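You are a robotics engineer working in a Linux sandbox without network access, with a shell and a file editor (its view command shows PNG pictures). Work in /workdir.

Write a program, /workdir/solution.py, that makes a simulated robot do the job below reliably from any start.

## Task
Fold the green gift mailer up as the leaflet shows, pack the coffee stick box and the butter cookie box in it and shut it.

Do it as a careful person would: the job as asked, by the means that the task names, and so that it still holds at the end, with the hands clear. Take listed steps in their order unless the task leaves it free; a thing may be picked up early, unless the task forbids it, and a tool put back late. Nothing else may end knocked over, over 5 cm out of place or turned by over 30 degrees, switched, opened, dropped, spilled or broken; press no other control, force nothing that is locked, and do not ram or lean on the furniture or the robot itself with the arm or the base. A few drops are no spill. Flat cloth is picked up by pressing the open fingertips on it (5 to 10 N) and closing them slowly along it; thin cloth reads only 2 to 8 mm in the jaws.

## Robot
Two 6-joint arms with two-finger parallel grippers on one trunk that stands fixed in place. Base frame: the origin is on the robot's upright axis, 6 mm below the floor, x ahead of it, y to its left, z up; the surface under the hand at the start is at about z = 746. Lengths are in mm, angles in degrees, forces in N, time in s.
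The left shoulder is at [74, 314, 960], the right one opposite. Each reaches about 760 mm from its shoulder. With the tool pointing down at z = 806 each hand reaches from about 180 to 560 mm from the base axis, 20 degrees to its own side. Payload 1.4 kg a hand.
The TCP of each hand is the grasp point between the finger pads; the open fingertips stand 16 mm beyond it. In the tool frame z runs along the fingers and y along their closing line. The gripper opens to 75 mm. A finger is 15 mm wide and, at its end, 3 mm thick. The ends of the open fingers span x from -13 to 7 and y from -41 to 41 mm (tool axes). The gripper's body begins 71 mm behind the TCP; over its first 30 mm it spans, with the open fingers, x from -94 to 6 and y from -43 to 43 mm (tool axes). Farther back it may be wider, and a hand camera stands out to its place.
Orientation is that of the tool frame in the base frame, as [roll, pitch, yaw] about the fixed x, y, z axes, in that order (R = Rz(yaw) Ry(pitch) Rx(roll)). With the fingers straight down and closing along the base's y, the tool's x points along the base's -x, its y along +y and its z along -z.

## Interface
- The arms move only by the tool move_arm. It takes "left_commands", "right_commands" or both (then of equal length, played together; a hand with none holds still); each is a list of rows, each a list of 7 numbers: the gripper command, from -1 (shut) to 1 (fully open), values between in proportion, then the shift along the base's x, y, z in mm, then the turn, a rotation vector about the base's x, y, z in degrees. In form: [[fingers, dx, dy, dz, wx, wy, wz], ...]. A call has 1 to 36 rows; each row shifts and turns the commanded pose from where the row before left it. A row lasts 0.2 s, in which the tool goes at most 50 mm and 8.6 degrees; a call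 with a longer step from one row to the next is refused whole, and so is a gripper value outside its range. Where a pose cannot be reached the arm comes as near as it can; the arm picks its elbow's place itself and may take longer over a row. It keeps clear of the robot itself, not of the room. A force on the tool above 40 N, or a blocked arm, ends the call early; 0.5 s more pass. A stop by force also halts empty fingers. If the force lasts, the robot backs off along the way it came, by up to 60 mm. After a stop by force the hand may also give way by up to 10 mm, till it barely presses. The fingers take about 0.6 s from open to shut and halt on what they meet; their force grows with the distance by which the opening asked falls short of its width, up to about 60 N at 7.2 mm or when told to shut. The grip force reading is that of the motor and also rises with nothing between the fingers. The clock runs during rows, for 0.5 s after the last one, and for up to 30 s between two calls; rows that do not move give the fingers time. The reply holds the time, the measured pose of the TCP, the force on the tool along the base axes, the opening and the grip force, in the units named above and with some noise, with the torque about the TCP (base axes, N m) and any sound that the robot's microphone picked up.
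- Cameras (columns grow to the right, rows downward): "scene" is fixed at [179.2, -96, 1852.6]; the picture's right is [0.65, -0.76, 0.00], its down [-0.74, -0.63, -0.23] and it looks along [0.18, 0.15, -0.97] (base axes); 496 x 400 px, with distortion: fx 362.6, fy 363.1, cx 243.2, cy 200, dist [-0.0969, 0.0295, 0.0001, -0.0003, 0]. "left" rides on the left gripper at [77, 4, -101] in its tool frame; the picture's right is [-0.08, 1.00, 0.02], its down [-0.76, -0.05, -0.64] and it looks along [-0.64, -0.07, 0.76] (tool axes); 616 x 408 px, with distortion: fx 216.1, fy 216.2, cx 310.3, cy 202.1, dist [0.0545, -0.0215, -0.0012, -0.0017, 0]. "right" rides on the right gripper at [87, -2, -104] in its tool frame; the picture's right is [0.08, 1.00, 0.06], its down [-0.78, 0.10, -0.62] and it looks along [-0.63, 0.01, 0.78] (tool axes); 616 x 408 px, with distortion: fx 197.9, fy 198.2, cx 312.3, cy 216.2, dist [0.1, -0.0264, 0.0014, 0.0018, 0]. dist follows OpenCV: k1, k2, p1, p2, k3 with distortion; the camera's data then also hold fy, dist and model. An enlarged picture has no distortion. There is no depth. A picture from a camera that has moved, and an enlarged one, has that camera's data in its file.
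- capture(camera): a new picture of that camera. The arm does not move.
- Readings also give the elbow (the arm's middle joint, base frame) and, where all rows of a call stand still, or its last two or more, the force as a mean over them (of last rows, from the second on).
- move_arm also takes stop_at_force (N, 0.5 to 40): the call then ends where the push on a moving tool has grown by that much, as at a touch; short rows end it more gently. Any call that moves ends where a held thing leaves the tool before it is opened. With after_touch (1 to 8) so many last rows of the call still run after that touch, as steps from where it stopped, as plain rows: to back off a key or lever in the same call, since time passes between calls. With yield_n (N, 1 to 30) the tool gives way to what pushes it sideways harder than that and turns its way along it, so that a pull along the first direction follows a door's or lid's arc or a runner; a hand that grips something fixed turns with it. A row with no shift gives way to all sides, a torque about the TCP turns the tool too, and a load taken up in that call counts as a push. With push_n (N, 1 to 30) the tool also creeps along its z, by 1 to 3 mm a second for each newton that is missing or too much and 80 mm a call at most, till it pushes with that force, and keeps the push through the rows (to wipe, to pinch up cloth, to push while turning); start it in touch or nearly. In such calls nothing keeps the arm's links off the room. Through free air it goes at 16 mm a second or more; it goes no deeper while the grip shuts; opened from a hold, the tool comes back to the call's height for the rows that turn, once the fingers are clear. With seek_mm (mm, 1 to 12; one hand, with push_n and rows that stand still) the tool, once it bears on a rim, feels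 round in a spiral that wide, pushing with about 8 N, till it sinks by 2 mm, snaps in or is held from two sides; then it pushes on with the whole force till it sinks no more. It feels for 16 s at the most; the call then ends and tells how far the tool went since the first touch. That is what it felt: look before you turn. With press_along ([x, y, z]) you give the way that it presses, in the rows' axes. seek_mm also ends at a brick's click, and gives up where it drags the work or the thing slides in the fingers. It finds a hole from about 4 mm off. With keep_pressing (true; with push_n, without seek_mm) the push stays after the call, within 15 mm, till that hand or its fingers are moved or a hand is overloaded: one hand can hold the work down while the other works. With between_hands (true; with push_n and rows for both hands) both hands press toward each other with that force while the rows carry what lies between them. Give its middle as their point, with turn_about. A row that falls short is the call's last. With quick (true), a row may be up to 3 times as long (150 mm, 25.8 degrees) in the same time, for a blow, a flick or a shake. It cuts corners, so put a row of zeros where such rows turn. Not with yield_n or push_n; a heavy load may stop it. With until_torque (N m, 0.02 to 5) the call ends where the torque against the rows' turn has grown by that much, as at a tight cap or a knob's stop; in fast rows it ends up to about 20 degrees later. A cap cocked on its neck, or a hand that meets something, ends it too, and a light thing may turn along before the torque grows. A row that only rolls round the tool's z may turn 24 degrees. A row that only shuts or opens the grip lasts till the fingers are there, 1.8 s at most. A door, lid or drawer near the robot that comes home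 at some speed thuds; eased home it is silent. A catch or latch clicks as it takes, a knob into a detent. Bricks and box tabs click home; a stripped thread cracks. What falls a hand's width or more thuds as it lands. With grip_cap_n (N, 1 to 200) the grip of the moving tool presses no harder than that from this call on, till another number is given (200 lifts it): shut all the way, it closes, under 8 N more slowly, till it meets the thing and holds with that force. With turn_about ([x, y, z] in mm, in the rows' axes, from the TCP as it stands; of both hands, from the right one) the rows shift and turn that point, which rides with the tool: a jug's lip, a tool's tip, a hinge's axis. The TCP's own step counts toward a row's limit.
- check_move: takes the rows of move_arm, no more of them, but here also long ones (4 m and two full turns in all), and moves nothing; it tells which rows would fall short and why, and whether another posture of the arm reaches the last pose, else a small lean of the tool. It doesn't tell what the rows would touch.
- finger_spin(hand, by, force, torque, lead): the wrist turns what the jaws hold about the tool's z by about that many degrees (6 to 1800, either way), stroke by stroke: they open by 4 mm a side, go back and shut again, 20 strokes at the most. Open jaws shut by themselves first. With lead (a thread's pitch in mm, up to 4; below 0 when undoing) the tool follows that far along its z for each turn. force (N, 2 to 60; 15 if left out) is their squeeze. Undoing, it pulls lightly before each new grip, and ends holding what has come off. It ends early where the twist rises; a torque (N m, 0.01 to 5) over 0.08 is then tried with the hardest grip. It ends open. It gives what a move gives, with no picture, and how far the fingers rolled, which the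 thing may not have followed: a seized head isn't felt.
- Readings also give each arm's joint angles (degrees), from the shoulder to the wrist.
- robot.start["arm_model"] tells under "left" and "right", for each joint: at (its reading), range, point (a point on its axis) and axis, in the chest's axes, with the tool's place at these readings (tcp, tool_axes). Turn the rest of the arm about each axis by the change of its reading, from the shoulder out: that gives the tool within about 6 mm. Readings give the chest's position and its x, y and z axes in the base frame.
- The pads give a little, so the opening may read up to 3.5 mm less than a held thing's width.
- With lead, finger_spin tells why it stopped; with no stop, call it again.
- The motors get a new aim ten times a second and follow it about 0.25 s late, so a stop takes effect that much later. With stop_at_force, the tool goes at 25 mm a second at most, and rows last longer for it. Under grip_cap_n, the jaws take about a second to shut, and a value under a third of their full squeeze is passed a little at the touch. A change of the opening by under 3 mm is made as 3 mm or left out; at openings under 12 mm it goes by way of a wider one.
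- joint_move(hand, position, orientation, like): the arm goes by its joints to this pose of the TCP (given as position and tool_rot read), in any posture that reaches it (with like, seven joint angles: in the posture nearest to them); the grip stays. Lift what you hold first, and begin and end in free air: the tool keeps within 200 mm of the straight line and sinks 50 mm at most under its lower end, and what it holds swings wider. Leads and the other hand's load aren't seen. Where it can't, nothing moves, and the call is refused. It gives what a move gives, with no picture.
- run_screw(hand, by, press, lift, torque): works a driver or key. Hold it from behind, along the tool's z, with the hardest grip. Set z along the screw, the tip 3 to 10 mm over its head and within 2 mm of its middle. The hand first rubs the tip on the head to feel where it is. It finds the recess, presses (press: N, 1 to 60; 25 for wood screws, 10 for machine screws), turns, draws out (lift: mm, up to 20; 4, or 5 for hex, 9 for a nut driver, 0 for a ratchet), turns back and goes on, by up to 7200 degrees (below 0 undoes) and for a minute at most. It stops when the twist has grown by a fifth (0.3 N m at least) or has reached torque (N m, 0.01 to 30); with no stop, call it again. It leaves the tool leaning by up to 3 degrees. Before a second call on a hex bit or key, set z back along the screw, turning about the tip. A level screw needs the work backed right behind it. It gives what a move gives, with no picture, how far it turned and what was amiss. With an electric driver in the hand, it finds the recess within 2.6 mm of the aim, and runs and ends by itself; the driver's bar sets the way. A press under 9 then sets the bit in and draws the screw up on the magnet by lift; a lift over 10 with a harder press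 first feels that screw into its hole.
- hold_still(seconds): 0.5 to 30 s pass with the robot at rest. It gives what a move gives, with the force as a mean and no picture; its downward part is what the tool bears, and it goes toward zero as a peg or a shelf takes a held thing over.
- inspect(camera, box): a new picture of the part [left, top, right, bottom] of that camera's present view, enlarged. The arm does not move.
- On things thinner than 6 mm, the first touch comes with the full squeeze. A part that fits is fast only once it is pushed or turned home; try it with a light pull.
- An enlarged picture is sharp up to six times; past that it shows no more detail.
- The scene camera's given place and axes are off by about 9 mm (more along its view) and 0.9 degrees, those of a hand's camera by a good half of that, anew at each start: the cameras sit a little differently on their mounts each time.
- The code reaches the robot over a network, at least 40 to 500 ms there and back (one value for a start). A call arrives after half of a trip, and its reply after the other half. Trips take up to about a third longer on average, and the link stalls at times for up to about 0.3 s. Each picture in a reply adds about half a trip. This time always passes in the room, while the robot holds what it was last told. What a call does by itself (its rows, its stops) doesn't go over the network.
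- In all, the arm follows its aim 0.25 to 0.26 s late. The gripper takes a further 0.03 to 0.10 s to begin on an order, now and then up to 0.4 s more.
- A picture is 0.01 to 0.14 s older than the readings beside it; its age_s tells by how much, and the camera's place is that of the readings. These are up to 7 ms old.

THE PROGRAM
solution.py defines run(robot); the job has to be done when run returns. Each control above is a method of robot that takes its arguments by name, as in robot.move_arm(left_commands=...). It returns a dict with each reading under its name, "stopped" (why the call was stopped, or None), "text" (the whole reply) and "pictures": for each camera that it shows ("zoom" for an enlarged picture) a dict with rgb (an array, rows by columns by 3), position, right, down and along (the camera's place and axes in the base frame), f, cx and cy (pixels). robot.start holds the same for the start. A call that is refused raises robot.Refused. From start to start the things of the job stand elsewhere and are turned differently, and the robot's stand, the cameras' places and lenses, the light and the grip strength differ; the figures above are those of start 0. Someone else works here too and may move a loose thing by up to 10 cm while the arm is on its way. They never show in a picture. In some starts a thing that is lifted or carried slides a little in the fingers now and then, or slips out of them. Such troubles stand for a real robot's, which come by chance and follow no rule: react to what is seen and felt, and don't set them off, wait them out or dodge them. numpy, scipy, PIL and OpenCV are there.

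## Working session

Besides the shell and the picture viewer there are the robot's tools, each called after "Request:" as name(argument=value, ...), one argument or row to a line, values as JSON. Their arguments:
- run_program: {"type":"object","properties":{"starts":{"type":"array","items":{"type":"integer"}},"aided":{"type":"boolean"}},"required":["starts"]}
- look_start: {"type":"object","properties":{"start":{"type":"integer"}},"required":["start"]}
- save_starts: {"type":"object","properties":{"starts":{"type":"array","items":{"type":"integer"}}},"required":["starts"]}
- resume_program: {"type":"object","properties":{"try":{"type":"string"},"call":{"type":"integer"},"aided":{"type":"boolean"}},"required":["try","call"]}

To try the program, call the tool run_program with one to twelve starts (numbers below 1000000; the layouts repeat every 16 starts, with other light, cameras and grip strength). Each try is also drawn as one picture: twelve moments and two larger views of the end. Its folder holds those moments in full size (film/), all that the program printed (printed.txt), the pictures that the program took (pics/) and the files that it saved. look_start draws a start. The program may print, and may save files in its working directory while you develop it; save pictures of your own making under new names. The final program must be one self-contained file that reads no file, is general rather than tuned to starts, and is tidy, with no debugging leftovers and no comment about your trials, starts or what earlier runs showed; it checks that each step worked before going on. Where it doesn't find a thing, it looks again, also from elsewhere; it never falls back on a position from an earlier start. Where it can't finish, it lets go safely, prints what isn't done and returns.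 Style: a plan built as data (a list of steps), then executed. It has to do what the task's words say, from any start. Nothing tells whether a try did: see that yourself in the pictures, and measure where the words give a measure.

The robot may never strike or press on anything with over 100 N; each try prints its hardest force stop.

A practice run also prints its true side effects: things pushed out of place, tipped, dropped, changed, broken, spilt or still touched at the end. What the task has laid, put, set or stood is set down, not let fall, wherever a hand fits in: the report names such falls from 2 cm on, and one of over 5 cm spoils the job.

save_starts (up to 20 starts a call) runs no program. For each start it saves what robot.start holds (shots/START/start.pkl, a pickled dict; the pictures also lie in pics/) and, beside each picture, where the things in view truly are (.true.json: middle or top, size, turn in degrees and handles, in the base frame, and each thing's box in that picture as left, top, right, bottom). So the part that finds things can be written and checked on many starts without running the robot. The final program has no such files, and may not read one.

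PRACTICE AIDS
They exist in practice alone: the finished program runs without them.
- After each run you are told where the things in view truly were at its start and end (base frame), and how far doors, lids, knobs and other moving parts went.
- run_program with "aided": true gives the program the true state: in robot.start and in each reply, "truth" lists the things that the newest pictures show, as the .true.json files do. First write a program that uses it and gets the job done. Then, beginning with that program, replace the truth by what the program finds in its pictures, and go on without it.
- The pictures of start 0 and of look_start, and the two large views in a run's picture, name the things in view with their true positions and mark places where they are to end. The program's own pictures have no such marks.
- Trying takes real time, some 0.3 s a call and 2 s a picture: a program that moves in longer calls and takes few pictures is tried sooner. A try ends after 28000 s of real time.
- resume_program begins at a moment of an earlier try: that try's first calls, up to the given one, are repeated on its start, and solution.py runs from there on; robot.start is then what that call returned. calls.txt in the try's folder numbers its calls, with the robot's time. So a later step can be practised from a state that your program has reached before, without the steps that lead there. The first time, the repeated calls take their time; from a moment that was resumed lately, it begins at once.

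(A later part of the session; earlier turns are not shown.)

```bash
cd /workdir; cat dev/plan.py
```

```text
# ---------------------------------------------------------------- the job

class Job(Hands):
    """The steps of the job. Each makes one attempt and tells whether its goal is reached."""

    def __init__(self, robot):
        super().__init__(robot)
        self.cartons = {"coffee": Carton("coffee stick box", (125, 46, 19), "brown"),
                        "cookie": Carton("butter cookie box", (115, 44, 19), "yellow")}
        self.table = self.best = self.goal = self.load = None

    def overviews(self):
        """Names the cameras as they come to overlook the table: the scene's, and then those of the raised hands."""
        self.body.travel(self.place[2, 3] + 100, **{side: parked(self.body, side) for side in SIDES})
        yield "scene"
        for forward in (-15, 22):
            self.body.travel(self.place[2, 3] + 100, **{side: overlooking(side, forward) for side in SIDES})
            self.body.wait(0.5)
            yield from SIDES

    def find_blank(self):
        """Finds the flat blank, and corrects by it the place of the camera that shows it."""
        for camera in self.overviews():
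            place, _ = spot_blank(self.body.view(camera))
            view = self.body.view(camera, corners_of(frames(place, {}))).find_card(place[:3, 3])
            sighting = Sighting([view], place, self.angles)
            sighting.measure({})
            place = sighting.place if np.linalg.norm(twist_between(self.place, sighting.place) * (1, 1, 1, 3, 3, 3)) > 3 else self.place
            share, _ = fit_to_blank(view, place)
            say('blank', camera, share, sighting.place[:3, 3], heading(sighting.place))
            if share > 0.5:
                self.place, self.body.cameras[camera].place = place, view.place
                anchor(self)  # dev
                return True
        return False

    def learn_eye(self, side):
        return place_eye(self.body, side, self.retries)

    def learn_arm(self, side, count):
        """Calibrates an arm on the blank, which must lie still meanwhile."""
        place = self.place
        agreed = calibrate(self.body, side, place, count, self.retries)
        return self.find_blank() and agreed and self.place is place

    def table_views(self):
        """Pictures of the whole table. While the blank lies flat, it tells more exactly where they were taken."""
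        views = [self.body.view(camera).find_card(self.place[:3, 3]) for camera in self.overviews()]
        if not any(self.angles.values()):
            for view in views[1:]:
                fit_camera(view, frames(self.place, {}), [5, 5, 5, 1.5, 1.5, 1.5], (12, 8, 5, 3, 3))
        return views

    def survey(self):
        """Finds the boxes and the free part of the table, and chooses where to fold."""
        views = self.table_views()
        record(self, 'survey', views)  # dev
        if not all(carton.find(views, self.place[2, 3] - HALF, self.retries) for carton in self.cartons.values()):
            return False
        self.table = Table(views, self.place, self.cartons.values())
        drift = np.mean([arm.terms(EASY)[:2] @ arm.errors for arm in self.body.arms.values()], 0)
        self.best = pose(p=(*(drift + (392, 0)), self.place[2, 3]))
        self.goal = self.table.work_place(self.best[:3, 3])
        say('goal', self.goal[:2, 3] - drift, heading(self.goal), 'drift', drift, 'crowding', self.table.crowding(self.goal))
        return True

    def in_place(self, slack=1):
        off = twist_between(self.place, self.goal)
        say('  off', off[[0, 1, 5]])
        return np.linalg.norm(off[:2] / (10, 14)) < slack and abs(off[5]) < 3 * slack

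    def place_blank(self, see):
        """Slides the blank by its side flaps to where both arms work well."""
        if see(self) and not self.in_place():
            way = self.table.way(self.place, self.goal)
            self.drag(10, 5, **{side: [apply(T, (10, sign(side) * 185, HALF)) for T in way] for side in SIDES})
            self.place = self.goal
            return see(self) and self.in_place()
        return self.in_place()

    def place_tray(self, slack, busy=None):
        """Sets the tray square before the robot, now that its lid takes no more room."""
        side = other(busy or "left")
        if not self.table.lack(apply(self.best, PANELS["floor"].outline), 15):
            self.goal = self.best
        if not self.in_place(slack):
            self.hold_wall(side)
            self.place = self.goal
            self.move(side, [self.pinching(side, self.angles)], 8)
            self.body.settle(side, within=2)
        if self.pinched:
            self.let_go(*self.pinched, gap=30, rise=60)
            self.look(busy)
        return self.in_place(slack)

    def in_tray(self, carton):
        return carton.place is not None and (np.abs(apply(inv(self.place), carton.place[:3, 3])[:2]) < (50, 80)).all()

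    def find_carton(self, carton):
        """Looks for a box whose place is not known, and gives it to the hand on its side."""
        if carton.place is None:
            views = self.table_views()
            record(self, 'refind', views)  # dev
            if not carton.find(views, self.place[2, 3] - HALF, self.retries):
                return False
        if not self.in_tray(carton):
            carton.side = SIDES[int(apply(inv(self.goal), carton.place[:3, 3])[1] < 0)]
        return True

    def room_for(self, carton):
        """A map of the distance from the other box and from all that the mailer and the hands need."""
        others = [c.corners(c.place) for c in self.cartons.values() if c is not carton and c.place is not None]
        return self.table.apart_from(self.table.way(self.place, self.goal), self.angles, others)

    def draw_near(self, carton):
        """Drags a box by its top toward where its hand works with ease."""
        top, room = apply(carton.place, carton.size * Z / 2), self.room_for(carton)
        wanted = vec(390, sign(carton.side) * 330, top[2]) - top
        ways = [np.linspace(0, 1, 8)[:, None] * (turn(Z * yaw) @ unit(wanted)) * min(np.linalg.norm(wanted), 130)
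                for yaw in (0, 15, -15, 30, -30, 45, -45)]
        way = min(ways, key=lambda way: sum(self.table.lack(carton.rim(carton.place) + shift, 10, r)
                                            for shift in way for r in (room, None)))
        say('draw near', top, way[-1])
        carton.lose()
        if self.angles["back"] > 45:
            self.move(carton.side, [Station(self.wide(carton.side, self.body.arms[carton.side].aim))], 30)
        self.drag(5, 5 + 28 * (self.angles["back"] > 45), **{carton.side: top + way})

    def choose_grip(self, carton, places):
        """A grip with which the hand reaches the box and the first possible of some places for it; and that place."""
        def approach(T):
            return [T, pose(p=80 * Z) @ T, self.wide(carton.side, pose(p=80 * Z) @ T)]

        def possible(T):
            return all(self.body.arms[carton.side].reaches(P, 6) for P in approach(T)) and clears_robot(T, 15)

        grips = [grip for grip in carton.grips()
                 if possible(carton.place @ grip) and all(map(self.clears_mailer, approach(carton.place @ grip)))]
        return next(((grip, place) for choice in places for grip in grips for place in choice if possible(place @ grip)), (None, None))

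    def see_carton(self, carton):
        """Takes a close look at a box on the table, and notes its print."""
        view = self.body.view(carton.side).find_card(carton.place[:3, 3])
        record(self, 'carton', [view], carton.name, carton.place)  # dev
        carton.place[2, 3] = self.place[2, 3] - HALF + carton.size[2] / 2
        place, score = carton.fit([view], carton.place, (0, -3, 3, -6, 6))
        judge_box(self, carton, place, score)  # dev
        if score < 0.2:
            carton.lose()
            raise Trouble(f"the {carton.name} is not where it was")
        carton.place, carton.print = place, carton.top(view, place)

    def pick_up(self, carton, grip):
        """Looks at a box from close by, and lifts it a little."""
        for _ in range(3):
            before = carton.place
            self.skirt(carton.side, Station(before @ pose(p=(20 * np.sign(grip[0, 0]), 0, 55)) @ grip, WIDE), 100)
            self.see_carton(carton)
            if np.linalg.norm(twist_between(before, carton.place)) < 10:
                break
        self.take(carton, carton.place @ grip, WIDE)
        self.move(carton.side, [Station(pose(p=15 * Z) @ carton.place @ grip)], 8)
        self.check_load()

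    def take(self, carton, T, gap):
        """Comes down to this pose of the tool and shuts the hand gently on the box."""
        self.move(carton.side, [Station(pose(p=35 * Z) @ T, gap), Station(T)])
        self.body.settle(carton.side, within=1.5)
        self.move(carton.side, [Station(T, 0)] * 3, squeeze=12)
        self.body.wait(0.5)
        self.load = (carton, T)
        self.check_load()

    def check_load(self):
        carton, _ = self.load
        say('  load', self.body.arms[carton.side].opening)
        if abs(self.body.arms[carton.side].opening + 1 - carton.size[1]) > 5:
            self.load = None
            carton.lose()
            raise Trouble(f"the {carton.name} is not in the hand")

    def set_down(self, T, height):
        """Takes the box in the hand over a height to this pose of the tool, and lets it go there."""
        carton, _ = self.load
        self.reach(carton.side, Station(pose(p=6 * Z) @ T), height)
        self.check_load()
        self.move(carton.side, [Station(T, None, -2 * Z)], 4)
        self.load = None
        self.move(carton.side, [Station(T, carton.size[1] + 10), Station(T), Station(T @ pose(p=-25 * Z))])

    def clear_way(self, name):
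        """Puts a box aside if it lies where the blank or the hands will go."""
        carton = self.cartons[name]
        if not self.find_carton(carton):
            return False
        room = self.room_for(carton)
        if not self.table.lack(carton.rim(carton.place), 15, room):
            return True

        def cost(place):
            lack = self.table.lack(carton.rim(place), 35, room) + self.table.lack(carton.rim(place), 25)
            return 20 * lack + np.linalg.norm(place[:2, 3] - (390, sign(carton.side) * 330))

        spots = sorted((pose(turn(Z * yaw), (x, sign(carton.side) * y, carton.place[2, 3])) for x in range(270, 521, 25)
                        for y in range(230, 531, 20) for yaw in range(0, 180, 30)), key=cost)
        grip, spot = self.choose_grip(carton, [(T, T @ pose(turn(Z * 180))) for T in spots[:40]])
        if grip is None:
            self.draw_near(carton)
            return False
        say('aside', name, spot[:2, 3], heading(spot), cost(spot))
        self.pick_up(carton, grip)
        self.set_down(spot @ grip, 25)
        carton.place = spot
        self.see_carton(carton)
        return True

    def pry_back_ear(self, side):
        ear = f"{side} back ear"
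        if self.angles[ear] < 12:
            self.unsure = {ear: (0, 54)}
            self.pry(side, self.hinge(ear, x=76), 49.3, self.angles[ear], -X, 35, 42, 60)
            self.look()
        return self.angles[ear] >= 12

    def pry_front(self):
        if self.angles["front"] < 17:
            self.unsure = {"front": (0, 54)}
            self.pry("right", self.hinge("front", y=-28), 62.6, self.angles["front"], -Y, 25, 35, 45)
            self.look()
        return self.angles["front"] >= 17

    def fold_front(self):
        if self.angles["front"] < 82:
            self.unsure = {"front": (0, 120), "left front ear": (-45, 0), "right front ear": (-45, 0)}
            self.hold("left", (28, -20), 40)
            self.fold_over("right", self.hinge("front", y=-28), 62.6, self.angles["front"], 167, -Y, 35, 10, 7)
            self.look()
        return self.angles["front"] >= 82

    def fold_front_ear(self, side):
        ear = f"{side} front ear"
        if self.angles[ear] < 75:
            self.unsure = {"front": (self.angles["front"] - 15, self.angles["front"] + 15), ear: (self.angles[ear] - 12, 120)}
            self.roll_front_ear(side)
            self.look()
        return self.angles[ear] >= 75

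    def fold_back_ear(self, side):
        s, ear = sign(side), f"{side} back ear"
        if self.angles[ear] < 75:
            self.unsure = {ear: (0, 126)}
            self.hold(other(side), (40, -25 * s), 80, attitude(-s * Y, 30))
            self.fold_over(side, self.hinge(ear, x=76), 49.3, self.angles[ear], 156, -X, 12, 20, 3.5)
            self.look()
        return self.angles[ear] >= 75

    def right_front(self):
        """Draws a front wall that leans outward upright by its ear."""
        if self.angles["front"] < 82:
            self.unsure = {"front": (self.angles["front"] - 15, 96)}
            self.pinch_front_ear("right")
            self.bend("right", {"front": 96}, 4, (-50, -55))
            self.let_go("right", gap=30, rise=55)
            self.look()
        return self.angles["front"] >= 78

    def rolled(self, side):
        return self.angles[f"{side} outer"] > 80

    def fold_side(self, side):
        """Raises a side wall, rolls it over the ears and locks it, while the other hand holds the mailer."""
        holder, (outer, top, inner) = other(side), (f"{side} {name}" for name in ("outer", "top", "inner"))
        if not self.rolled(side):
            if self.rolled(holder):
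                self.hold_wall(holder)
            else:
                self.raise_back(holder)
            self.unsure = {"back": (30, 96), outer: (0, 54), top: (0, 60), inner: (0, 72)}
            if self.angles[outer] < 15:
                self.square_ear(side)
            self.curl(side, 25 if self.rolled(holder) else 33)
            self.seat(side)
        elif self.body.clicks < 2:
            self.press_wall(side)
            self.hold_wall(side)
            self.seat(side)
        self.angles.update({f"{side} {name}": angle for name, angle in DOUBLE_WALL.items()}, front=90.0, back=90.0)
        if self.body.clicks < 2:
            self.unsure = {outer: (33, 96), top: (36, 84), inner: (57, 105)}
            raise Trouble(f"the tabs of the {side} side wall did not click")
        if holder in self.pinched:
            self.let_go(holder, gap=30, rise=60)
        self.unsure = {"lid": (-9, 15)}
        return self.look()

    def bed(self, carton):
        """The pose of a box in the middle of the tray, on top of what is there."""
        level = HALF + sum(c.size[2] for c in self.cartons.values() if c.packed)
        return self.place @ pose(turn(Z * 90), (9, 0, level + carton.size[2] / 2))

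    def tilted(self, place):
        """The pose in which a box is held over its place in the tray, so that the wrist keeps off the lid."""
        return nudged(place, np.r_[5 * Z, -14 * self.place[:3, 1]])

    def above(self, carton, out, gap=None):
        """The station in which a box's hand clears the tray's walls, so far out to its own side."""
        shift = self.place[:3, :3] @ (-16, sign(carton.side) * out, 88 - apply(carton.inside, CORNER)[2])
        return Station(pose(p=shift) @ self.place @ carton.inside, gap)

    def pack(self, name):
        """Lays a box into the tray and sees to it that it leaves room for the lid's wings."""
        carton = self.cartons[name]
        carton.packed = False
        self.place_tray(3)
        if self.find_carton(carton) and not self.in_tray(carton):
            grip, held = self.choose_grip(carton, [[self.tilted(self.bed(carton) @ pose(turn(Z * yaw))) for yaw in (0, 180)]])
            if grip is None:
                self.draw_near(carton)
                return False
            self.pick_up(carton, grip)
            carton.inside = inv(self.place) @ held @ grip
            self.skirt(carton.side, self.above(carton, ROUND_LID), 30)
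            self.look(carton.side)
            self.place_tray(3, carton.side)
            self.check_load()
            self.move(carton.side, [self.above(carton, ROUND_LID), self.above(carton, 0)], 30)
            self.set_down(self.place @ carton.inside, 83)
        elif carton.inside is not None:
            self.skirt(carton.side, self.above(carton, ROUND_LID, 60), 100)
        return carton.inside is not None and self.centre(carton)

    def centre(self, carton):
        """Looks at a box in the tray, and moves it to the middle unless it lies there."""
        bed, inside = self.bed(carton), self.place @ carton.inside
        self.move(carton.side, [self.above(carton, 0)])
        view = self.body.view(carton.side)
        place, score = carton.match(view, bed)
        record(self, 'carton', [view], carton.name, bed)  # dev
        judge_box(self, carton, place, score)  # dev
        carton.place = place if score > 0.48 else None
        carton.packed = score > 0.48 and np.abs(carton.corners(inv(self.place) @ place)[:, 1]).max() < 69.5
        if carton.place is not None and not carton.packed:
            off = (*(place - bed)[:2, 3], (heading(place) - heading(bed) + 90) % 180 - 90)
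            self.take(carton, slid(bed, *off) @ inv(bed) @ inside, 60)
            self.set_down(inside, 0)
        self.move(carton.side, [self.above(carton, 0), self.above(carton, ROUND_LID)], 30)
        self.unsure = {"lid": (-9, 15)}
        return self.look() and carton.packed

    def fold_wing(self, side):
        """Folds a wing of the lid to a right angle, while the other hand holds the lid by its tuck flap."""
        wing, rest = f"{side} wing", self.angles[f"{side} wing"]
        if rest < 84:
            if side in self.pinched:
                self.let_go(side, gap=30, rise=55)
                self.aside(side, height=UPRIGHT_LID)
            self.unsure = {"lid": (-9, 15), "tuck": (-12, 12), wing: (0, 120)}
            if other(side) not in self.pinched:
                self.hold_tuck(other(side))
            self.swing_wing(side, 169 if rest < 60 else 175)
            self.look()
        return self.angles[wing] >= 84

    def fold_tuck(self):
        if self.angles["tuck"] < 32:
            self.unsure = {"lid": (-9, 21), "tuck": (0, 66)}
            if "left" not in self.pinched:
                self.hold_tuck("left")
            if "right" not in self.holding:
                self.hold("right", (-10, -85, 65.3), 90)
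            self.roll_tuck("left")
            self.aside("left", height=UPRIGHT_LID)
            self.look()
        return self.angles["tuck"] >= 32

    def shut(self):
        if "right" not in self.holding:
            self.hold("right", (-10, -85, 65.3), 90)
        self.unsure = {"lid": (0, 93), "tuck": (30, 120)}
        self.draw_lid("left")
        self.aside("left")
        self.let_go("right")
        self.look()
        return self.angles["lid"] > 78

    def free_hands(self, sides):
        """Sets down what is carried, and lets go of the mailer; last with the hand that holds it."""
        if self.load:
            self.set_down(self.load[1], 90)
        for side in sorted(sides, key=lambda side: side in self.holding):
            if side in self.holding or side in self.pinched or self.tip(side)[2] < 100:
                self.let_go(side, gap=max(self.body.arms[side].opening + 8, 30 * (side in self.pinched)), rise=max(160 - self.tip(side)[2], 50))

    def withdraw(self):
        self.free_hands(SIDES)
        next(self.overviews())
        return True

    def recover(self):
        """Frees the hands and looks at the mailer. A raised back wall stays held, or the blank would tip over."""
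        self.free_hands([side for side in SIDES if not self.holds_back(side)])
        if self.unsure:
            self.look()


Step = namedtuple("Step", "name action arguments tries")
PLAN = [
    *[Step(f"find the {side} fingertips in their camera", Job.learn_eye, (side,), 3) for side in SIDES],
    Step("find the blank", Job.find_blank, (), 2),
    *[Step(f"get to know the {side} arm", Job.learn_arm, (side, 5), 3) for side in SIDES],
    Step("survey the table", Job.survey, (), 3),
    *[Step(f"get the {name} box out of the way", Job.clear_way, (name,), 7) for name in ("coffee", "cookie")],
    Step("slide the blank before the robot", Job.place_blank, (Job.find_blank,), 6),
    *[Step(f"calibrate the {side} arm", Job.learn_arm, (side, 11), 3) for side in SIDES],
    *[Step(f"lift the edge of the {side} back ear", Job.pry_back_ear, (side,), 12) for side in SIDES],
    Step("lift the edge of the front wall", Job.pry_front, (), 14),
    Step("fold the front wall up", Job.fold_front, (), 4),
    *[Step(f"fold the {side} front ear in", Job.fold_front_ear, (side,), 5) for side in SIDES],
    *[Step(f"fold the {side} back ear in", Job.fold_back_ear, (side,), 4) for side in SIDES],
    Step("set the front wall upright", Job.right_front, (), 3),
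    Step("straighten the blank", Job.place_blank, (Job.look,), 5),
    *[Step(f"raise and lock the {side} side wall", Job.fold_side, (side,), 6) for side in SIDES],
    Step("straighten the tray", Job.place_tray, (1,), 4),
    *[Step(f"pack the {name} box", Job.pack, (name,), 9) for name in ("coffee", "cookie")],
    Step("straighten the full tray", Job.place_tray, (2,), 4),
    *[Step(f"fold the lid's {side} wing", Job.fold_wing, (side,), 4) for side in SIDES],
    Step("fold the tuck flap", Job.fold_tuck, (), 3),
    Step("shut the lid", Job.shut, (), 3),
    Step("take the hands away", Job.withdraw, (), 3),
]


def attempt(job, action, *arguments):
    """True if the action reached its goal, False if not yet, and None if it ran into trouble."""
    try:
        return action(job, *arguments)
    except (Trouble, job.body.robot.Refused, ValueError, cv2.error) as trouble:
        print(f"Trouble: {trouble}")
        troubled(job, trouble)  # dev
        return None


def execute(job, steps):
    for k, step in enumerate(steps):
        for retries in range(step.tries):
            job.retries = retries
            keep(job, step)  # dev
            done = attempt(job, step.action, *step.arguments)
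            if done:
                break
            if done is None:
                attempt(job, Job.recover)
        else:
            attempt(job, Job.withdraw)
            print("Not done:", "; ".join(left.name for left in steps[k:]))
            return
    print("The mailer is folded, packed and shut.")


def run(robot):
    execute(Job(robot), PLAN)
```

```bash
cd /workdir; cat dev/vision.py
```

```text
# ---------------------------------------------------------------- the mailer's shape
# The mailer's frame lies in the middle plane of its floor: x toward the lid, y to the left, z up.

HALF = 1.5


class Panel:
    """A stiff piece of the blank: its outline, which of its edges are cut, and its crease."""

    def __init__(self, parent, pivot, axis, outline, creases):
        self.parent, self.pivot, self.axis = parent, vec(*pivot, 0), vec(*axis, 0)
        self.outline = np.array([(x, y, 0) for x, y in outline], float)
        ends = np.roll(self.outline, -1, 0)
        sense = np.sign(np.cross(self.outline, ends)[:, 2].sum())
        self.outward = np.array([sense * unit(cross(b - a, Z)) for a, b in zip(self.outline, ends)])
        self.limit = (self.outward * self.outline).sum(1)
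        points, normals, cut = [], [], []
        for i, (a, b) in enumerate(zip(self.outline, ends)):
            count = int(np.linalg.norm(b - a) / 5)
            points += [a + (b - a) * (k + 0.5) / count for k in range(count)]
            normals += [self.outward[i]] * count
            cut += [i not in creases] * count
        self.points, self.normals, self.cut = np.array(points), np.array(normals), np.array(cut)


def make_panels():
    def both(half):
        return half + [(x, -y) for x, y in reversed(half)]

    panels = {
        "floor": Panel(None, (0, 0), (1, 0), both([(-54, 88), (54, 88)]), (0, 1, 2, 3)),
        "front": Panel("floor", (-54, 0), (0, 1), both([(-116.6, 85.2), (-54, 85.2)]), (0, 1, 2)),
        "back": Panel("floor", (54, 0), (0, -1), both([(54, 85.2), (117, 85.2)]), (0, 1, 2, 3)),
        "lid": Panel("back", (117, 0), (0, -1), both([(117, 76.5), (221.4, 76.5)]), (0, 1, 2, 3)),
        "tuck": Panel("lid", (221.4, 0), (0, -1), both([(221.4, 72.2), (254, 72.2), (263, 70.4), (270.5, 65.5),
                                                       (275.5, 58), (277.3, 49.5)]), (11,)),
    }
    for side, s in zip(SIDES, (1, -1)):
        def add(name, parent, crease, outline, creases):
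            panels[f"{side} {name}"] = Panel(parent, (0, s * crease), (s, 0), [(x, s * y) for x, y in outline], creases)

        ear = [(56.8, 85), (56.8, 130.5), (60.5, 134.3), (99, 134.3), (113, 110), (115, 85)]
        add("front ear", "front", 85, [(-x, y) for x, y in ear], (5,))
        add("back ear", "back", 85, ear, (5,))
        add("outer", "floor", 88, [(-55, 88), (-55, 151.2), (55, 151.2), (55, 88)], (1, 3))
        add("top", f"{side} outer", 151.2, [(-51.2, 151.2), (-51, 158.1), (51, 158.1), (51.2, 151.2)], (1, 3))
        add("inner", f"{side} top", 158.1, [(-51, 158.1), (-48, 218.2), (48, 218.2), (51, 158.1)], (3,))
        add("wing", "lid", 76.5, [(118.6, 76.5), (120.5, 86), (124.3, 95), (129.5, 103.3), (136.3, 111), (147, 120.5),
                                  (163, 130.3), (195, 130.3), (214.2, 76.5)], (8,))
    return panels


PANELS = make_panels()
CREASES = [name for name in PANELS if name != "floor"]


def frames(place, angles):
    """For each panel, the pose that takes its points from the flat blank to where they are now."""
    found = {"floor": place}
    for name in CREASES:
        panel = PANELS[name]
        found[name] = found[panel.parent] @ about(panel.pivot, panel.axis, angles.get(name, 0.0))
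    return found


def ancestors(name):
    return [] if name == "floor" else [name] + ancestors(PANELS[name].parent)


def hidden(eye, points, owner, placed):
    """Which points lie behind a panel other than their own."""
    covered = np.zeros(len(points), bool)
    for k, (name, panel) in enumerate(PANELS.items()):
        back = inv(placed[name])
        e, p = apply(back, eye), apply(back, points)
        crossing = (p[:, 2] * np.sign(e[2]) < -0.5) & (owner != k)
        hit = e + (p - e) * (e[2] / np.where(crossing, e[2] - p[:, 2], 1))[:, None]
        covered |= crossing & (hit @ panel.outward.T < panel.limit + 2).all(1)
    return covered


def corners_of(placed):
    return np.vstack([apply(placed[name], panel.outline) for name, panel in PANELS.items()])


def hand_pieces(opening):
    """The hand as convex pieces, each given by its corners in the tool frame."""
    pieces = [block((-93, 7), (-40, 40), (-86, -62)), block((-72, -15), (-29, 29), (-180, -86))]
    for s in (1, -1):
        def level(z, x, thickness):
            return block((x, 7), (s * opening / 2, s * (opening / 2 + thickness)), (z,))

        pieces.append(np.vstack([level(16, -5.5, 2.4), level(-10, -28, 7)]))
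        pieces.append(np.vstack([level(-10, -28, 7), level(-45, -65, 20), level(-52, -65, 23)]))
        pieces.append(np.vstack([level(-45, -65, 20), level(-53, -92, 23), level(-66, -92, 23)]))
    return pieces


# ---------------------------------------------------------------- seeing

COARSE = 3


def sample(image, pixels, how=cv2.INTER_LINEAR):
    pixels = np.asarray(pixels, np.float32)
    return cv2.remap(image, pixels[..., 0], pixels[..., 1], how, borderMode=cv2.BORDER_REPLICATE)


def disc(radius):
    return cv2.getStructuringElement(cv2.MORPH_ELLIPSE, (2 * radius + 1,) * 2)


def fill(mask, corners):
    """Marks the convex hull of some pixels."""
    cv2.fillConvexPoly(mask, cv2.convexHull(np.round(corners * 16).astype(np.int32)), 1, shift=4)


def greenness(rgb):
    r, g, b = (rgb[..., k] + 6.0 for k in range(3))
    return np.log(g) - 0.62 * np.log(r) - 0.38 * np.log(b)


class View:
    """A picture with its lens; `place` is the camera's pose (x right, y down, z along its view)."""

    def __init__(self, picture):
        self.rgb = np.ascontiguousarray(picture["rgb"], np.uint8)
        self.smooth = cv2.GaussianBlur(self.rgb.astype(np.float32), (0, 0), 0.7)
        self.size = vec(*self.rgb.shape[1::-1])
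        self.f = vec(picture["f"], picture.get("fy", picture["f"]))
        self.centre = vec(picture["cx"], picture["cy"]) - 0.5
        self.dist = np.array(picture.get("dist", np.zeros(5)), float)
        self.widest = 1.15 * float(np.sum((np.maximum(self.centre, self.size - self.centre) / self.f) ** 2))
        R = np.column_stack([picture["right"], picture["down"], picture["along"]])
        self.place = pose(Rot.from_matrix(R).as_matrix(), picture["position"])
        self.blocked = np.zeros(self.rgb.shape[:2], np.uint8)
        self.white = self.card = self.votes = None

    def lens(self, q):
        """Pixels of points in the camera's frame; those outside its view come out far off the picture."""
        xy = q[..., :2] / np.maximum(q[..., 2:], 1.0)
        x, y = xy[..., 0], xy[..., 1]
        r2 = np.minimum(x * x + y * y, self.widest)
        k1, k2, p1, p2, k3 = self.dist
        radial = 1 + r2 * (k1 + r2 * (k2 + r2 * k3))
        bent = np.stack([x * radial + 2 * p1 * x * y + p2 * (r2 + 2 * x * x),
                         y * radial + p1 * (r2 + 2 * y * y) + 2 * p2 * x * y], -1)
        return np.where((x * x + y * y < 25)[..., None], bent, np.clip(xy, -50, 50)) * self.f + self.centre

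    def project(self, points):
        return self.lens(apply(inv(self.place), points))

    def rays(self, pixels):
        """Directions, in the camera's frame, toward these pixels."""
        K = np.array([[self.f[0], 0, self.centre[0]], [0, self.f[1], self.centre[1]], [0, 0, 1]])
        xy = cv2.undistortPoints(np.array(pixels, float).reshape(-1, 1, 2), K, self.dist).reshape(-1, 2)
        return np.column_stack([xy, np.ones(len(xy))])

    def inside(self, pixels, margin=2):
        return ((pixels >= margin) & (pixels <= self.size - 1 - margin)).all(-1)

    def shows(self, pixels):
        return self.inside(pixels) & (sample(self.blocked, pixels, cv2.INTER_NEAREST) == 0)

    def block(self, pieces, margin):
        """Marks what these convex pieces cover as not to be looked at."""
        mask = np.zeros_like(self.blocked)
        for piece in pieces:
            q = apply(inv(self.place), piece)
            if (q[:, 2] > 10).sum() > 2:
                fill(mask, self.lens(q[q[:, 2] > 10]))
        self.blocked = self.blocked | cv2.dilate(mask, disc(margin))

    def from_above(self, image, height, low, high, cell):
        """An image of this view laid onto a level plane (rows along x, columns along y), and where that is valid."""
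        x, y = np.meshgrid(np.arange(low[0], high[0], cell), np.arange(low[1], high[1], cell), indexing="ij")
        pixels = self.project(np.stack([x, y, np.full(x.shape, height)], -1))
        return sample(image, pixels), self.shows(pixels)

    def find_card(self, middle):
        """Learns the colours of table and card in this light from what lies round a point, and marks the card."""
        colours, valid = self.from_above(self.smooth, middle[2], middle - (80, 300, 0), middle + (200, 300, 0), 6)
        colours = colours[valid] if valid.sum() > 200 else self.smooth[::4, ::4].reshape(-1, 3)
        low, high = np.percentile(colours[:, 0], (82, 95))
        self.white = np.median(colours[(colours[:, 0] >= low) & (colours[:, 0] <= high)], 0)
        dark = greenness(colours[colours[:, 0] < 0.55 * self.white[0]])
        table = greenness(self.white)
        card = max(np.percentile(dark, 55), table + 0.12) if len(dark) > 40 else table + 0.35
        limit = min(card - 0.13, table + 0.2)
        self.card = ((greenness(self.smooth) > limit) & (self.smooth[..., 0] < 0.85 * self.white[0])).astype(np.uint8)
        votes = ((2.0 * self.card - 1) * (1 - self.blocked)).astype(np.float32)
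        self.votes = cv2.blur(votes, (COARSE, COARSE))[::COARSE, ::COARSE]
        return self

    def silhouette(self, placed):
        """What the mailer would cover, on the coarse grid."""
        mask = np.zeros(self.votes.shape, np.uint8)
        ends = np.cumsum([len(panel.outline) for panel in PANELS.values()])
        for corners in np.split(self.project(corners_of(placed)) / COARSE, ends[:-1]):
            fill(mask, corners)
        return mask


def edge_matches(view, placed, reach, names=PANELS):
    """Pairs the visible edges of the panels named with edges of card in the picture, up to `reach` pixels away.

    Gives the points, their panels, the change of the pixel along the edge's normal for a shift of each point,
    and how far along that normal the picture's edge lies (nan where there is none)."""
    eye = view.place[:3, 3]
    points, outward, faces, owner, cut = [], [], [], [], []
    for k, (name, panel) in enumerate(PANELS.items()):
        if name in names:
            T = placed[name]
            facing = np.sign(T[:3, 2] @ (eye - T[:3, 3]))
            used = panel.cut | (facing < 0)
            points.append(apply(T, panel.points[used]))
            outward.append(panel.normals[used] @ T[:3, :3].T)
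            faces.append(np.tile(T[:3, 2] * facing, (used.sum(), 1)))
            owner.append(np.full(used.sum(), k))
            cut.append(panel.cut[used])
    points, outward, faces, owner, cut = (np.concatenate(a) for a in (points, outward, faces, owner, cut))
    toward = (eye - points) / np.linalg.norm(eye - points, axis=1)[:, None]
    near = points + HALF * faces
    rim = np.where(((outward * toward).sum(1) > 0)[:, None], points - HALF * faces, near)
    pixels = view.project(rim)
    keep = view.inside(pixels, 4) & ((faces * toward).sum(1) > 0.15) & ~hidden(eye, near, owner, placed)
    rim, near, outward, faces, owner, cut, pixels = (a[keep] for a in (rim, near, outward, faces, owner, cut, pixels))
    if not len(rim):
        return rim, owner, rim, np.zeros(0)
    slope = np.stack([view.project(rim + 0.1 * e) - pixels for e in (X, Y, Z)], -1) / 0.1
    along = np.einsum("nij,nj->ni", slope, np.cross(outward, faces))
    normal = np.column_stack([along[:, 1], -along[:, 0]]) / np.linalg.norm(along, axis=1)[:, None]
    normal *= np.sign(np.einsum("ni,nij,nj->n", normal, slope, outward))[:, None]
    thickness = np.clip(np.round(((pixels - view.project(near)) * normal).sum(1)), 0, 10).astype(int)
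    backed = sample(view.silhouette(placed), ((pixels + 6 * normal) / COARSE)[None], cv2.INTER_NEAREST)[0] > 0
    steps = np.arange(-reach - 16, reach + 6)
    lines = pixels[:, None] + steps[None, :, None] * normal[:, None]
    colours, free = sample(view.smooth, lines), view.shows(lines)
    card = sample(view.card, lines, cv2.INTER_NEAREST) > 0
    strength = np.zeros(card.shape)
    strength[:, 1:-1] = np.linalg.norm(colours[:, 2:] - colours[:, :-2], axis=2)
    at = np.arange(16, len(steps) - 5)
    rows = np.arange(len(rim))[:, None]
    within = card[rows, at - 3 - thickness[:, None]] & card[rows, at - 5 - thickness[:, None]]
    beyond = card[:, at + 3] | card[:, at + 5]
    good = (within & (beyond == backed[:, None]) & free[:, at - 3] & free[:, at + 3] & (strength[:, at] > 10)
            & (strength[:, at] >= strength[:, at - 1]) & (strength[:, at] > strength[:, at + 1]))
    score = good * strength[:, at] * np.exp(-0.5 * (steps[at] / (0.6 * reach)) ** 2)
    best, rows = at[score.argmax(1)], rows[:, 0]
    a, b, c = (strength[rows, best + k] for k in (-1, 0, 1))
    offset = np.where(score.max(1) > 0, steps[best] + 0.5 * (a - c) / np.minimum(a - 2 * b + c, -1e-6), np.nan)
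    keep = (cut | ~backed) & free[:, reach + 13] & free[:, reach + 19]
    return rim[keep], owner[keep], np.einsum("ni,nij->nj", normal, slope)[keep], offset[keep]


def nudged(T, twist):
    """A pose shifted (mm) and turned about its own origin (degrees), along the base's axes."""
    return pose(turn(twist[3:]) @ T[:3, :3], T[:3, 3] + twist[:3])


def slid(T, x=0.0, y=0.0, yaw=0.0):
    return nudged(T, vec(x, y, 0, 0, 0, yaw))


def twist_between(a, b):
    return np.r_[b[:3, 3] - a[:3, 3], turn_of(b[:3, :3] @ a[:3, :3].T)]


def twist_rows(points, origin, gradient):
    return np.hstack([gradient, np.radians(np.cross(points - origin, gradient))])


def robust_step(J, r, scale, spread, back):
    """The step that best explains r, heeding no outliers and drawn toward `back`, and the certainty of the data."""
    firm, step = np.diag(np.asarray(spread, float) ** -2), np.zeros(len(spread))
    for _ in range(4):
        w = 1 / (1 + ((r - J @ step) / scale) ** 2) ** 2
        certainty = (J.T * w) @ J
        step = np.linalg.solve(certainty + firm, (J.T * w) @ r + firm @ back)
    return step, certainty


def fit_camera(view, placed, spread, reaches=(30, 20, 12, 8, 5, 3, 3)):
    """Moves the camera till the model's edges lie on the picture's. Gives the share that fit, and the certainty."""
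    prior = view.place
    for reach in reaches:
        points, _, gradient, offset = edge_matches(view, placed, reach)
        found = np.isfinite(offset)
        J, r = -twist_rows(points[found], view.place[:3, 3], gradient[found]), offset[found]
        step, certainty = robust_step(J, r, 0.25 * reach, spread, twist_between(view.place, prior))
        view.place = nudged(view.place, step)
    return (np.abs(r - J @ step) < 1).sum() / max(len(offset), 30), certainty


def climb(worth, start, steps):
    """The pose on the table, near the given one, that is worth the most."""
    best, most = start, worth(start)
    for step in steps:
        for _ in range(8):
            before = most
            for way in np.vstack([np.eye(3), -np.eye(3)]):
                tried = slid(best, *(way * step * (1, 1, 0.4)))
                value = worth(tried)
                if value > most:
                    best, most = tried, value
            if most == before:
                break
    return best, most


class Sighting:
    """Finds the mailer's pose and the angles of its creases in pictures from several cameras."""

    def __init__(self, views, place, angles):
        self.views, self.place, self.angles = [copy.copy(view) for view in views], place, dict(angles)
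        self.given = [view.place for view in views]
        self.fit = {}

    def cover(self, place, angles):
        """By how many square centimetres the card outweighs all else where the mailer would show."""
        placed = frames(place, angles)
        return sum(float(view.votes[view.silhouette(placed) > 0].sum())
                   * (COARSE * np.linalg.norm(view.place[:3, 3] - self.place[:3, 3]) / view.f[0] / 10) ** 2
                   for view in self.views)

    def search(self, unsure, far):
        """Finds the pose and the angles roughly, by the mailer's silhouette."""
        def worth(place):
            return self.cover(place, self.angles)

        if far:
            self.place = max((slid(self.place, x, y, yaw) for x in range(-120, 121, 40) for y in range(-120, 121, 40)
                              for yaw in range(-45, 46, 15)), key=worth)
        for steps in ((12, 6), (6, 3)):
            for name, (low, high) in unsure.items():
                self.angles[name] = max(spaced(low, high, 6), key=lambda a: self.cover(self.place, {**self.angles, name: a}))
            self.place, _ = climb(worth, self.place, steps)

    def scan(self, name, low, high):
        """Tries all angles of one crease."""
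        moved = [n for n in PANELS if name in ancestors(n)]

        def worth(angle):
            angles = {**self.angles, name: angle}
            offset = np.concatenate([edge_matches(view, frames(self.place, angles), 3, moved)[3] for view in self.views])
            return 5 * self.cover(self.place, angles) + np.nansum(np.exp(-(offset / 2.5) ** 2)) - 0.35 * len(offset)

        self.angles[name] = max(spaced(low, high, 3), key=worth)

    def refine(self, reaches, unsure=(), names=PANELS):
        """Fits pose, angles and the cameras' small errors to the edges of the panels named."""
        first, known, count = self.place, vec(*self.angles.values()), len(CREASES)
        spread = np.r_[30, 30, 0.01, 0.01, 0.01, 10, [6 if n in unsure else 0.25 for n in self.angles],
                       np.tile([0.3] * 3 + [0.1] * 3, len(self.views))]
        for reach in reaches:
            placed, rows, offsets, owners = frames(self.place, self.angles), [], [], []
            for k, view in enumerate(self.views):
                points, owner, gradient, offset = edge_matches(view, placed, reach, names)
                J = np.zeros((len(points), len(spread)))
                J[:, :6] = twist_rows(points, self.place[:3, 3], gradient)
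                for i, name in enumerate(self.angles):
                    T, moved = placed[name], np.array([name in ancestors(n) for n in PANELS])[owner]
                    lever = twist_rows(points, apply(T, PANELS[name].pivot), gradient)[:, 3:]
                    J[:, 6 + i] = moved * (lever @ T[:3, :3] @ PANELS[name].axis)
                J[:, 6 + count + 6 * k:][:, :6] = -twist_rows(points, view.place[:3, 3], gradient)
                rows.append(J), offsets.append(offset), owners.append(owner)
            J, offset, owner = (np.concatenate(a) for a in (rows, offsets, owners))
            found = np.isfinite(offset)
            back = np.concatenate([twist_between(self.place, first), known - vec(*self.angles.values())]
                                  + [twist_between(view.place, given) for view, given in zip(self.views, self.given)])
            step, _ = robust_step(J[found], offset[found], 0.35 * reach, spread, back)
            self.place = slid(self.place, *step[[0, 1, 5]])
            self.angles = {name: angle + change for (name, angle), change in zip(self.angles.items(), step[6:])}
            for view, twist in zip(self.views, step[6 + count:].reshape(-1, 6)):
                view.place = nudged(view.place, twist)
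        close = np.abs(offset - J @ step) < 1.3
        self.fit = {name: (close[owner == k].sum(), (owner == k).sum()) for k, name in enumerate(PANELS)}
        return close.sum() / max(len(close), 60)

    def measure(self, unsure, far=False):
        """`unsure` gives the range of each crease that may have changed. Tells which share of the edges fit."""
        steady = [name for name in PANELS if not set(ancestors(name)) & set(unsure)]
        self.search(unsure, far)
        self.refine((12, 8, 5, 3), names=steady)
        for name, (low, high) in unsure.items():
            self.scan(name, low, high)
        share = self.refine((6, 4, 3, 3), unsure)
        self.angles.update({name: float(np.clip(self.angles[name], low - 3, high + 3)) for name, (low, high) in unsure.items()})
        return share
```

```bash
cd /workdir; cat dev/lg.py dev/devtools.py dev/pz.py; cat mk.sh s.sh; for s in 223 224 235 236; do echo == $s; ls runs/073_start$s | head -8; tail -5 runs/073_start$s/out.txt | cut -c1-200; done
```

```text
# helpers for run logs
exec(open('/workdir/dev/off.py').read())
_say=say; exec(open('/workdir/dev/devtools.py').read()); say=print=_print
def log(r): return pickle.load(open(f'/workdir/runs/{r}/log.pkl','rb'))
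def views(e):
    vs=[unpackview(d) for d in e['views']]
    return [v.find_card(e['place'][:3,3]) for v in vs]
def bright(im): return np.ascontiguousarray((255*(im/255)**0.7).astype('uint8'))
def sheet(ims,n,w=400,out='/workdir/pics/m.png',labels=None,h=None):
    h=h or int(w*0.68); T=[]
    for k,im in enumerate(ims):
        s=min(w/im.shape[1],h/im.shape[0]); t=np.zeros((h,w,3),'uint8'); r=cv2.resize(im,None,fx=s,fy=s,interpolation=cv2.INTER_AREA if s<1 else cv2.INTER_CUBIC)[:h,:w]; t[:r.shape[0],:r.shape[1]]=r
        if labels: cv2.putText(t,str(labels[k]),(4,14),0,0.5,(0,255,255),1)
        T.append(t)
    T+=[T[0]*0]*(-len(T)%n)
    cv2.imwrite(out,np.vstack([np.hstack(T[i:i+n]) for i in range(0,len(T),n)])[...,::-1])
def truebox(e,name):
    t=e['truth'].get(name); return t and e['corr']@pose(turn(Z*t['yaw']),t['centre'])
import glob
def ck(r,step):
    for f in sorted(glob.glob(f'/workdir/runs/{r}/ck_*.pkl'),key=lambda f:int(f.split('_')[-1][:-4])):
        d=pickle.loads(zlib.decompress(open(f,'rb').read()))
        if step in d['step']: return unplain(d['job'])
def runs(*pats): return [r.split('/')[-1] for a in pats for r in sorted(glob.glob(f'/workdir/runs/{a}'))]


import pickle, time, base64, zlib, traceback
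np.set_printoptions(precision=1,suppress=True,linewidth=200)
_OUT=None; DEV={'truth':{},'n':0,'log':[],'t0':time.time(),'troubles':0,'step':None,'try':0,'pics':{}}
STOP_AT=None; MAX_TROUBLE=2; MAX_TRY={}
def say(*a):
    global _OUT
    if _OUT is None: _OUT=open('out.txt','w')
    print(f"[{DEV['n']}]",*[round(float(x),2) if isinstance(x,(float,np.floating)) else x for x in a],file=_OUT,flush=True)
STD=('position','tool_rot','contact_force','ft_torque','opening','gripper_force','joint angles','elbow','mean force','axes','z of','time','text','pictures','stopped','truth','taken','enlarged')
class Stop(Exception): pass
class Spy:
    def __init__(s,robot): s._r=robot; s.start=robot.start; s.Refused=robot.Refused
    def __getattr__(s,n):
        f=getattr(s._r,n)
        def g(**k):
            r=f(**k); DEV['n']+=1
            if n not in('inspect','capture'):
                ex={k:v for k,v in r.items() if not k.endswith(STD)}
                if r['stopped'] or ex: say('NOTE',r['stopped'],ex)
                DEV['fresh']=False
            else:
                if not DEV.get('fresh'): DEV['truth']={}
                DEV['fresh']=True
                DEV['truth'].update({t['name'].replace('green gift mailer','').strip():t for t in r.get('truth') or []})
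            return r
        return g
SHORT={'front wall':'front','back wall':'back','tuck flap':'tuck','lid':'lid'}
for _s in SIDES: SHORT.update({f'{_s} outer wall':f'{_s} outer',f'{_s} wall top':f'{_s} top',f'{_s} inner wall':f'{_s} inner',f'{_s} lid wing':f'{_s} wing',f'{_s} front ear':f'{_s} front ear',f'{_s} back ear':f'{_s} back ear'})
def nick(n): return n.replace('left ','L').replace('right ','R').replace('front ear','fe').replace('back ear','be')
def brief(A): return ' '.join(f"{nick(n)}={A[n]:.0f}" for n in CREASES if n in A)
def true_angles(T): return {SHORT[n]:t['now'] for n,t in T.items() if n in SHORT}
def true_place(T):
    m=T['']; P=pose(turn(Z*(m['yaw']+90)),m['centre'])
    A,B=[vec(0,0),vec(4,0)*0],[m['centre'][:2]]*2
    pl=frames(np.eye(4),true_angles(T))
    for n,t in T.items():
        if n in SHORT and all(a in true_angles(T) for a in ancestors(SHORT[n])) and ('outer' in n or n in('front wall','back wall') or 'top' in n or 'inner' in n):
            A.append(apply(pl[SHORT[n]],PANELS[SHORT[n]].pivot)[:2]); B.append(t['pivot'][:2])
    A,B=np.array(A),np.array(B)
    if len(A)>3:
        a,b=A-A.mean(0),B-B.mean(0); h=math.degrees(math.atan2((a[:,0]*b[:,1]-a[:,1]*b[:,0]).sum(),(a*b).sum()))
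        R=turn(Z*h); P=pose(R,(*(B.mean(0)-R[:2,:2]@A.mean(0)),m['centre'][2]))
    return P
def anchor(job):
    if '' in DEV['truth']: job.corr=job.place@inv(true_place(DEV['truth']))
def packview(v): return dict(png=cv2.imencode('.png',v.rgb)[1],blocked=np.packbits(v.blocked),white=v.white,**{k:getattr(v,k) for k in('size','f','centre','dist','widest','place')})
def unpackview(d):
    v=object.__new__(View); v.__dict__.update(d); v.rgb=cv2.imdecode(d['png'],1); v.smooth=cv2.GaussianBlur(v.rgb.astype(np.float32),(0,0),0.7)
    v.blocked=np.unpackbits(d['blocked'])[:v.rgb.shape[0]*v.rgb.shape[1]].reshape(v.rgb.shape[:2]); return v
def record(job,tag,views,*more):
    DEV['log'].append(dict(tag=tag,n=DEV['n'],views=[packview(v) for v in views],truth=dict(DEV['truth']),place=job.place,angles=dict(job.angles),unsure=dict(job.unsure),corr=getattr(job,'corr',None),more=more))
def judge(job,sighting,share):
    vs=[copy.copy(v) for v in sighting.views]
    for v,g in zip(vs,sighting.given): v.place=g
    record(job,'look',vs,sighting.place,dict(sighting.angles),share); T=DEV['truth']; A=true_angles(T)
    err=twist_between(job.corr@true_place(T),sighting.place)[[0,1,2,5]] if '' in T and hasattr(job,'corr') else None
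    say('LOOK',share,'moved',twist_between(job.place,sighting.place)[[0,1,5]],'err',err,*([f"tilt {T['']['tilt']}"] if T.get('',{}).get('tilt') else []),
        *[f"{nick(n)} {a:.0f}/{A.get(n,np.nan):.0f}"+('' if n in job.unsure else '!') for n,a in sighting.angles.items() if n in job.unsure or abs(A.get(n,a)-a)>5])
def judge_box(job,c,place,score):
    t=DEV['truth'].get(c.name); err=None
    if t and hasattr(job,'corr'):
        P=job.corr@pose(turn(Z*t['yaw']),t['centre']); err=np.r_[apply(inv(P),place[:3,3]),(heading(place)-heading(P)+90)%180-90]
    say('BOX',c.name[:6],score,apply(inv(job.place),place[:3,3]),'err',err,t and t.get('tilt'))
def peek(job,tag,*cams):
    vs=[job.body.view(c,corners_of(frames(job.place,{})) if c=='scene' else None) for c in (*cams,'scene')]
    record(job,tag,vs); T=DEV['truth']
    moved=twist_between(job.place,job.corr@true_place(T))[[0,1,2,5]] if '' in T and hasattr(job,'corr') else None
    say('PEEK',tag,'moved',moved,'tilt',T.get('',{}).get('tilt'),brief({n:a for n,a in true_angles(T).items() if abs(a-job.angles[n])>3}))
def troubled(job,trouble):
    say('TROUBLE',trouble); peek(job,'trouble',*SIDES); DEV['troubles']+=1
    if DEV['troubles']>MAX_TROUBLE: raise Stop()
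def plain(o):
    if isinstance(o,dict): return {k:plain(v) for k,v in o.items()}
    if isinstance(o,(list,tuple)): return type(o)(plain(v) for v in o)
    if isinstance(o,Spy): return None
    if callable(o) and hasattr(o,'__name__'): return {'__f':o.__name__}
    if isinstance(o,View): return {'__c':'View',**{k:v for k,v in o.__dict__.items() if k not in('rgb','smooth','card','votes')}}
    if isinstance(o,Table): return {'__c':'Table','shape':o.shape,'free':(o.room>0).astype(np.uint8)}
    if type(o).__name__ in globals() and hasattr(o,'__dict__'): return {'__c':type(o).__name__,**plain(o.__dict__)}
    return o
def unplain(o):
    if isinstance(o,(list,tuple)): return type(o)(unplain(v) for v in o)
    if isinstance(o,dict):
        if '__f' in o: return globals()[o['__f']]
        d={k:unplain(v) for k,v in o.items() if k!='__c'}
        if '__c' in o:
            x=object.__new__(globals()[o['__c']]); x.__dict__.update(d)
            if o['__c']=='Table': x.room=x.distances(x.free)
            return x
        return d
    return o
def keep(job,step):
    k=PLAN.index(step); DEV['try']=DEV['try']+1 if DEV['step']==k else 1; DEV['step']=k
    job.body.wait(0.5); r=job.body.reply
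    open(f"ck_{DEV['n']}.pkl",'wb').write(zlib.compress(pickle.dumps(dict(job=plain(job),step=step.name,n=DEV['n'],key=(r['time'],*r['left_position'],*r['right_position'])))))
    say('STEP',k,step.name,'try',DEV['try'],'time',r['time'],'real',round(time.time()-DEV['t0']))
    if (STOP_AT and STOP_AT in step.name) or any(w in step.name and DEV['try']>m for w,m in MAX_TRY.items()): raise Stop()
def restore(robot):
    r=robot.start; key=np.array((r['time'],*r['left_position'],*r['right_position']))
    d=min((pickle.loads(zlib.decompress(base64.b64decode(c))) for c in CKS),key=lambda d:np.abs((np.array(d['key'])-key)*(.1,1,1,1,1,1,1)).sum())
    job=unplain(d['job']); job.body.robot=robot; job.body.take(r); DEV['n']=d['n']; say('RESUMED',np.array(d['key'])-key)
    return job,[s.name for s in PLAN].index(d['step'])
def patch(job): pass
_print=print
def print(*a,**k):
    if k: _print(*a,**k)
    elif 'Trouble' not in a[0]: say(*[str(x)[:60] for x in a])
def run(robot):
    robot=Spy(robot)
    try:
        job,k=(Job(robot),0) if 'arm_model' in robot.start and robot.start['time']==0 else restore(robot)
        patch(job); execute(job,PLAN[k:])
    except Stop: say('STOPPED')
    except Exception: say(traceback.format_exc())
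    say('END real',round(time.time()-DEV['t0']))
    pickle.dump(DEV['log'],open('log.pkl','wb'))
# pictures of a run by call number
exec(open('/workdir/dev/lg.py').read())
def picmap(r):
    fs=sorted(glob.glob(f'/workdir/runs/{r}/pics/*.png'),key=lambda f:int(f.split('/')[-1].split('_')[0]))[3:]
    calls=[l.split() for l in open(f'/workdir/runs/{r}/calls.txt') if 'inspect' in l or 'capture' in l]
    assert len(fs)==len(calls),(len(fs),len(calls))
    return {int(c[0]):f for c,f in zip(calls,fs)}
def pic(f):
    d=json.load(open(f[:-3]+'json')); d['rgb']=cv2.imread(f)[...,::-1]; return d
def listing(r,a=0,b=9999): return ' '.join(f"{n}{f.split('_')[-1][0]}" for n,f in picmap(r).items() if a<=n<=b)
#!/bin/bash
# mk.sh 'extra python' [checkpoint.pkl ...]
cd /workdir
X="$1"; shift
{ for f in $(cat dev/ORDER); do cat dev/$f.py; done; cat dev/devtools.py; echo "CKS=["; for c in "$@"; do echo "'$(base64 -w0 $c)',"; done; echo "]"; echo -e "$X"; } > solution.py
python3 -m py_compile solution.py
#!/bin/bash
# s.sh RUN : retries, troubles, ending
cd /workdir; for r in runs/$1_start*; do echo -n "${r##*start}: "; grep 'STEP' $r/out.txt | sed -E 's/.*STEP ([0-9]+) (.*) try ([0-9]+).*/\1|\2|\3/' | awk -F'|' '{n[$1]=$2; t[$1]=$3} END{for(k in n) if(t[k]>1 && !(n[k]~/front ear/ && t[k]==2)) printf "%s x%d; ", n[k], t[k]}' | sed -E 's/(lift the edge of|the |raise and | before.robot)//g'; echo; grep -E 'TROUBLE|Error|Not done|STOPPED' $r/out.txt | cut -c1-150 | sed 's/^/    /'; grep -B3 'take the hands' $r/out.txt | grep LOOK | tail -1 | sed -E 's/  +/ /g; s/^/    /'; done
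== 223
calls.txt
ck_1.pkl
ck_115.pkl
ck_152.pkl
ck_189.pkl
ck_206.pkl
ck_224.pkl
ck_240.pkl
[604] NOTE None {'left hand out of reach, approached as far as the arm can': "row 8 (row 8: the arm would meet the robot's body; short by 14.0 mm and 0.0 degrees)"}
[604] TROUBLE a move ended early: left hand out of reach, approached as far as the arm can: row 8 (row 8: the arm would meet the robot's body; short by 14.0 mm and 0.0 degrees)
[607] PEEK trouble moved [-1.6  1.1  0.   0.2] tilt 0 Lbe=90 Louter=90 Ltop=72 Linner=102 Rbe=76
[607] STOPPED
[607] END real 975
== 224
calls.txt
ck_1.pkl
ck_109.pkl
ck_23.pkl
ck_45.pkl
ck_49.pkl
ck_68.pkl
ck_87.pkl
[119] box butter cookie box [489. 357. 752.] 156.0 0.46
[119] box butter cookie box [804. 201. 752.] 72.0 0.44
[119] box butter cookie box [801.  36. 752.] 80.0 0.44
[120] Not done: survey the table; get the coffee box out of the way; get the
[120] END real 129
== 235
calls.txt
ck_1.pkl
ck_107.pkl
ck_11.pkl
ck_124.pkl
ck_161.pkl
ck_198.pkl
ck_216.pkl
[763] box butter cookie box [ 618. -171.  752.] 96.0 0.81
[763] draw near [ 618.  -171.   761.5] [ -55.2 -117.7    0. ]
[778] STEP 25 pack the cookie box try 4 time 1158.1 real 1274
[778] STOPPED
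[778] END real 1274
== 236
calls.txt
ck_1.pkl
ck_109.pkl
ck_29.pkl
ck_45.pkl
ck_49.pkl
ck_68.pkl
ck_87.pkl
[119] box coffee stick box [237. 243. 752.] 108.0 0.31
[119] box coffee stick box [690. 231. 752.] 84.0 0.29
[119] box coffee stick box [ 591. -780.  752.] 96.0 0.29
[120] Not done: survey the table; get the coffee box out of the way; get the
[120] END real 122
```

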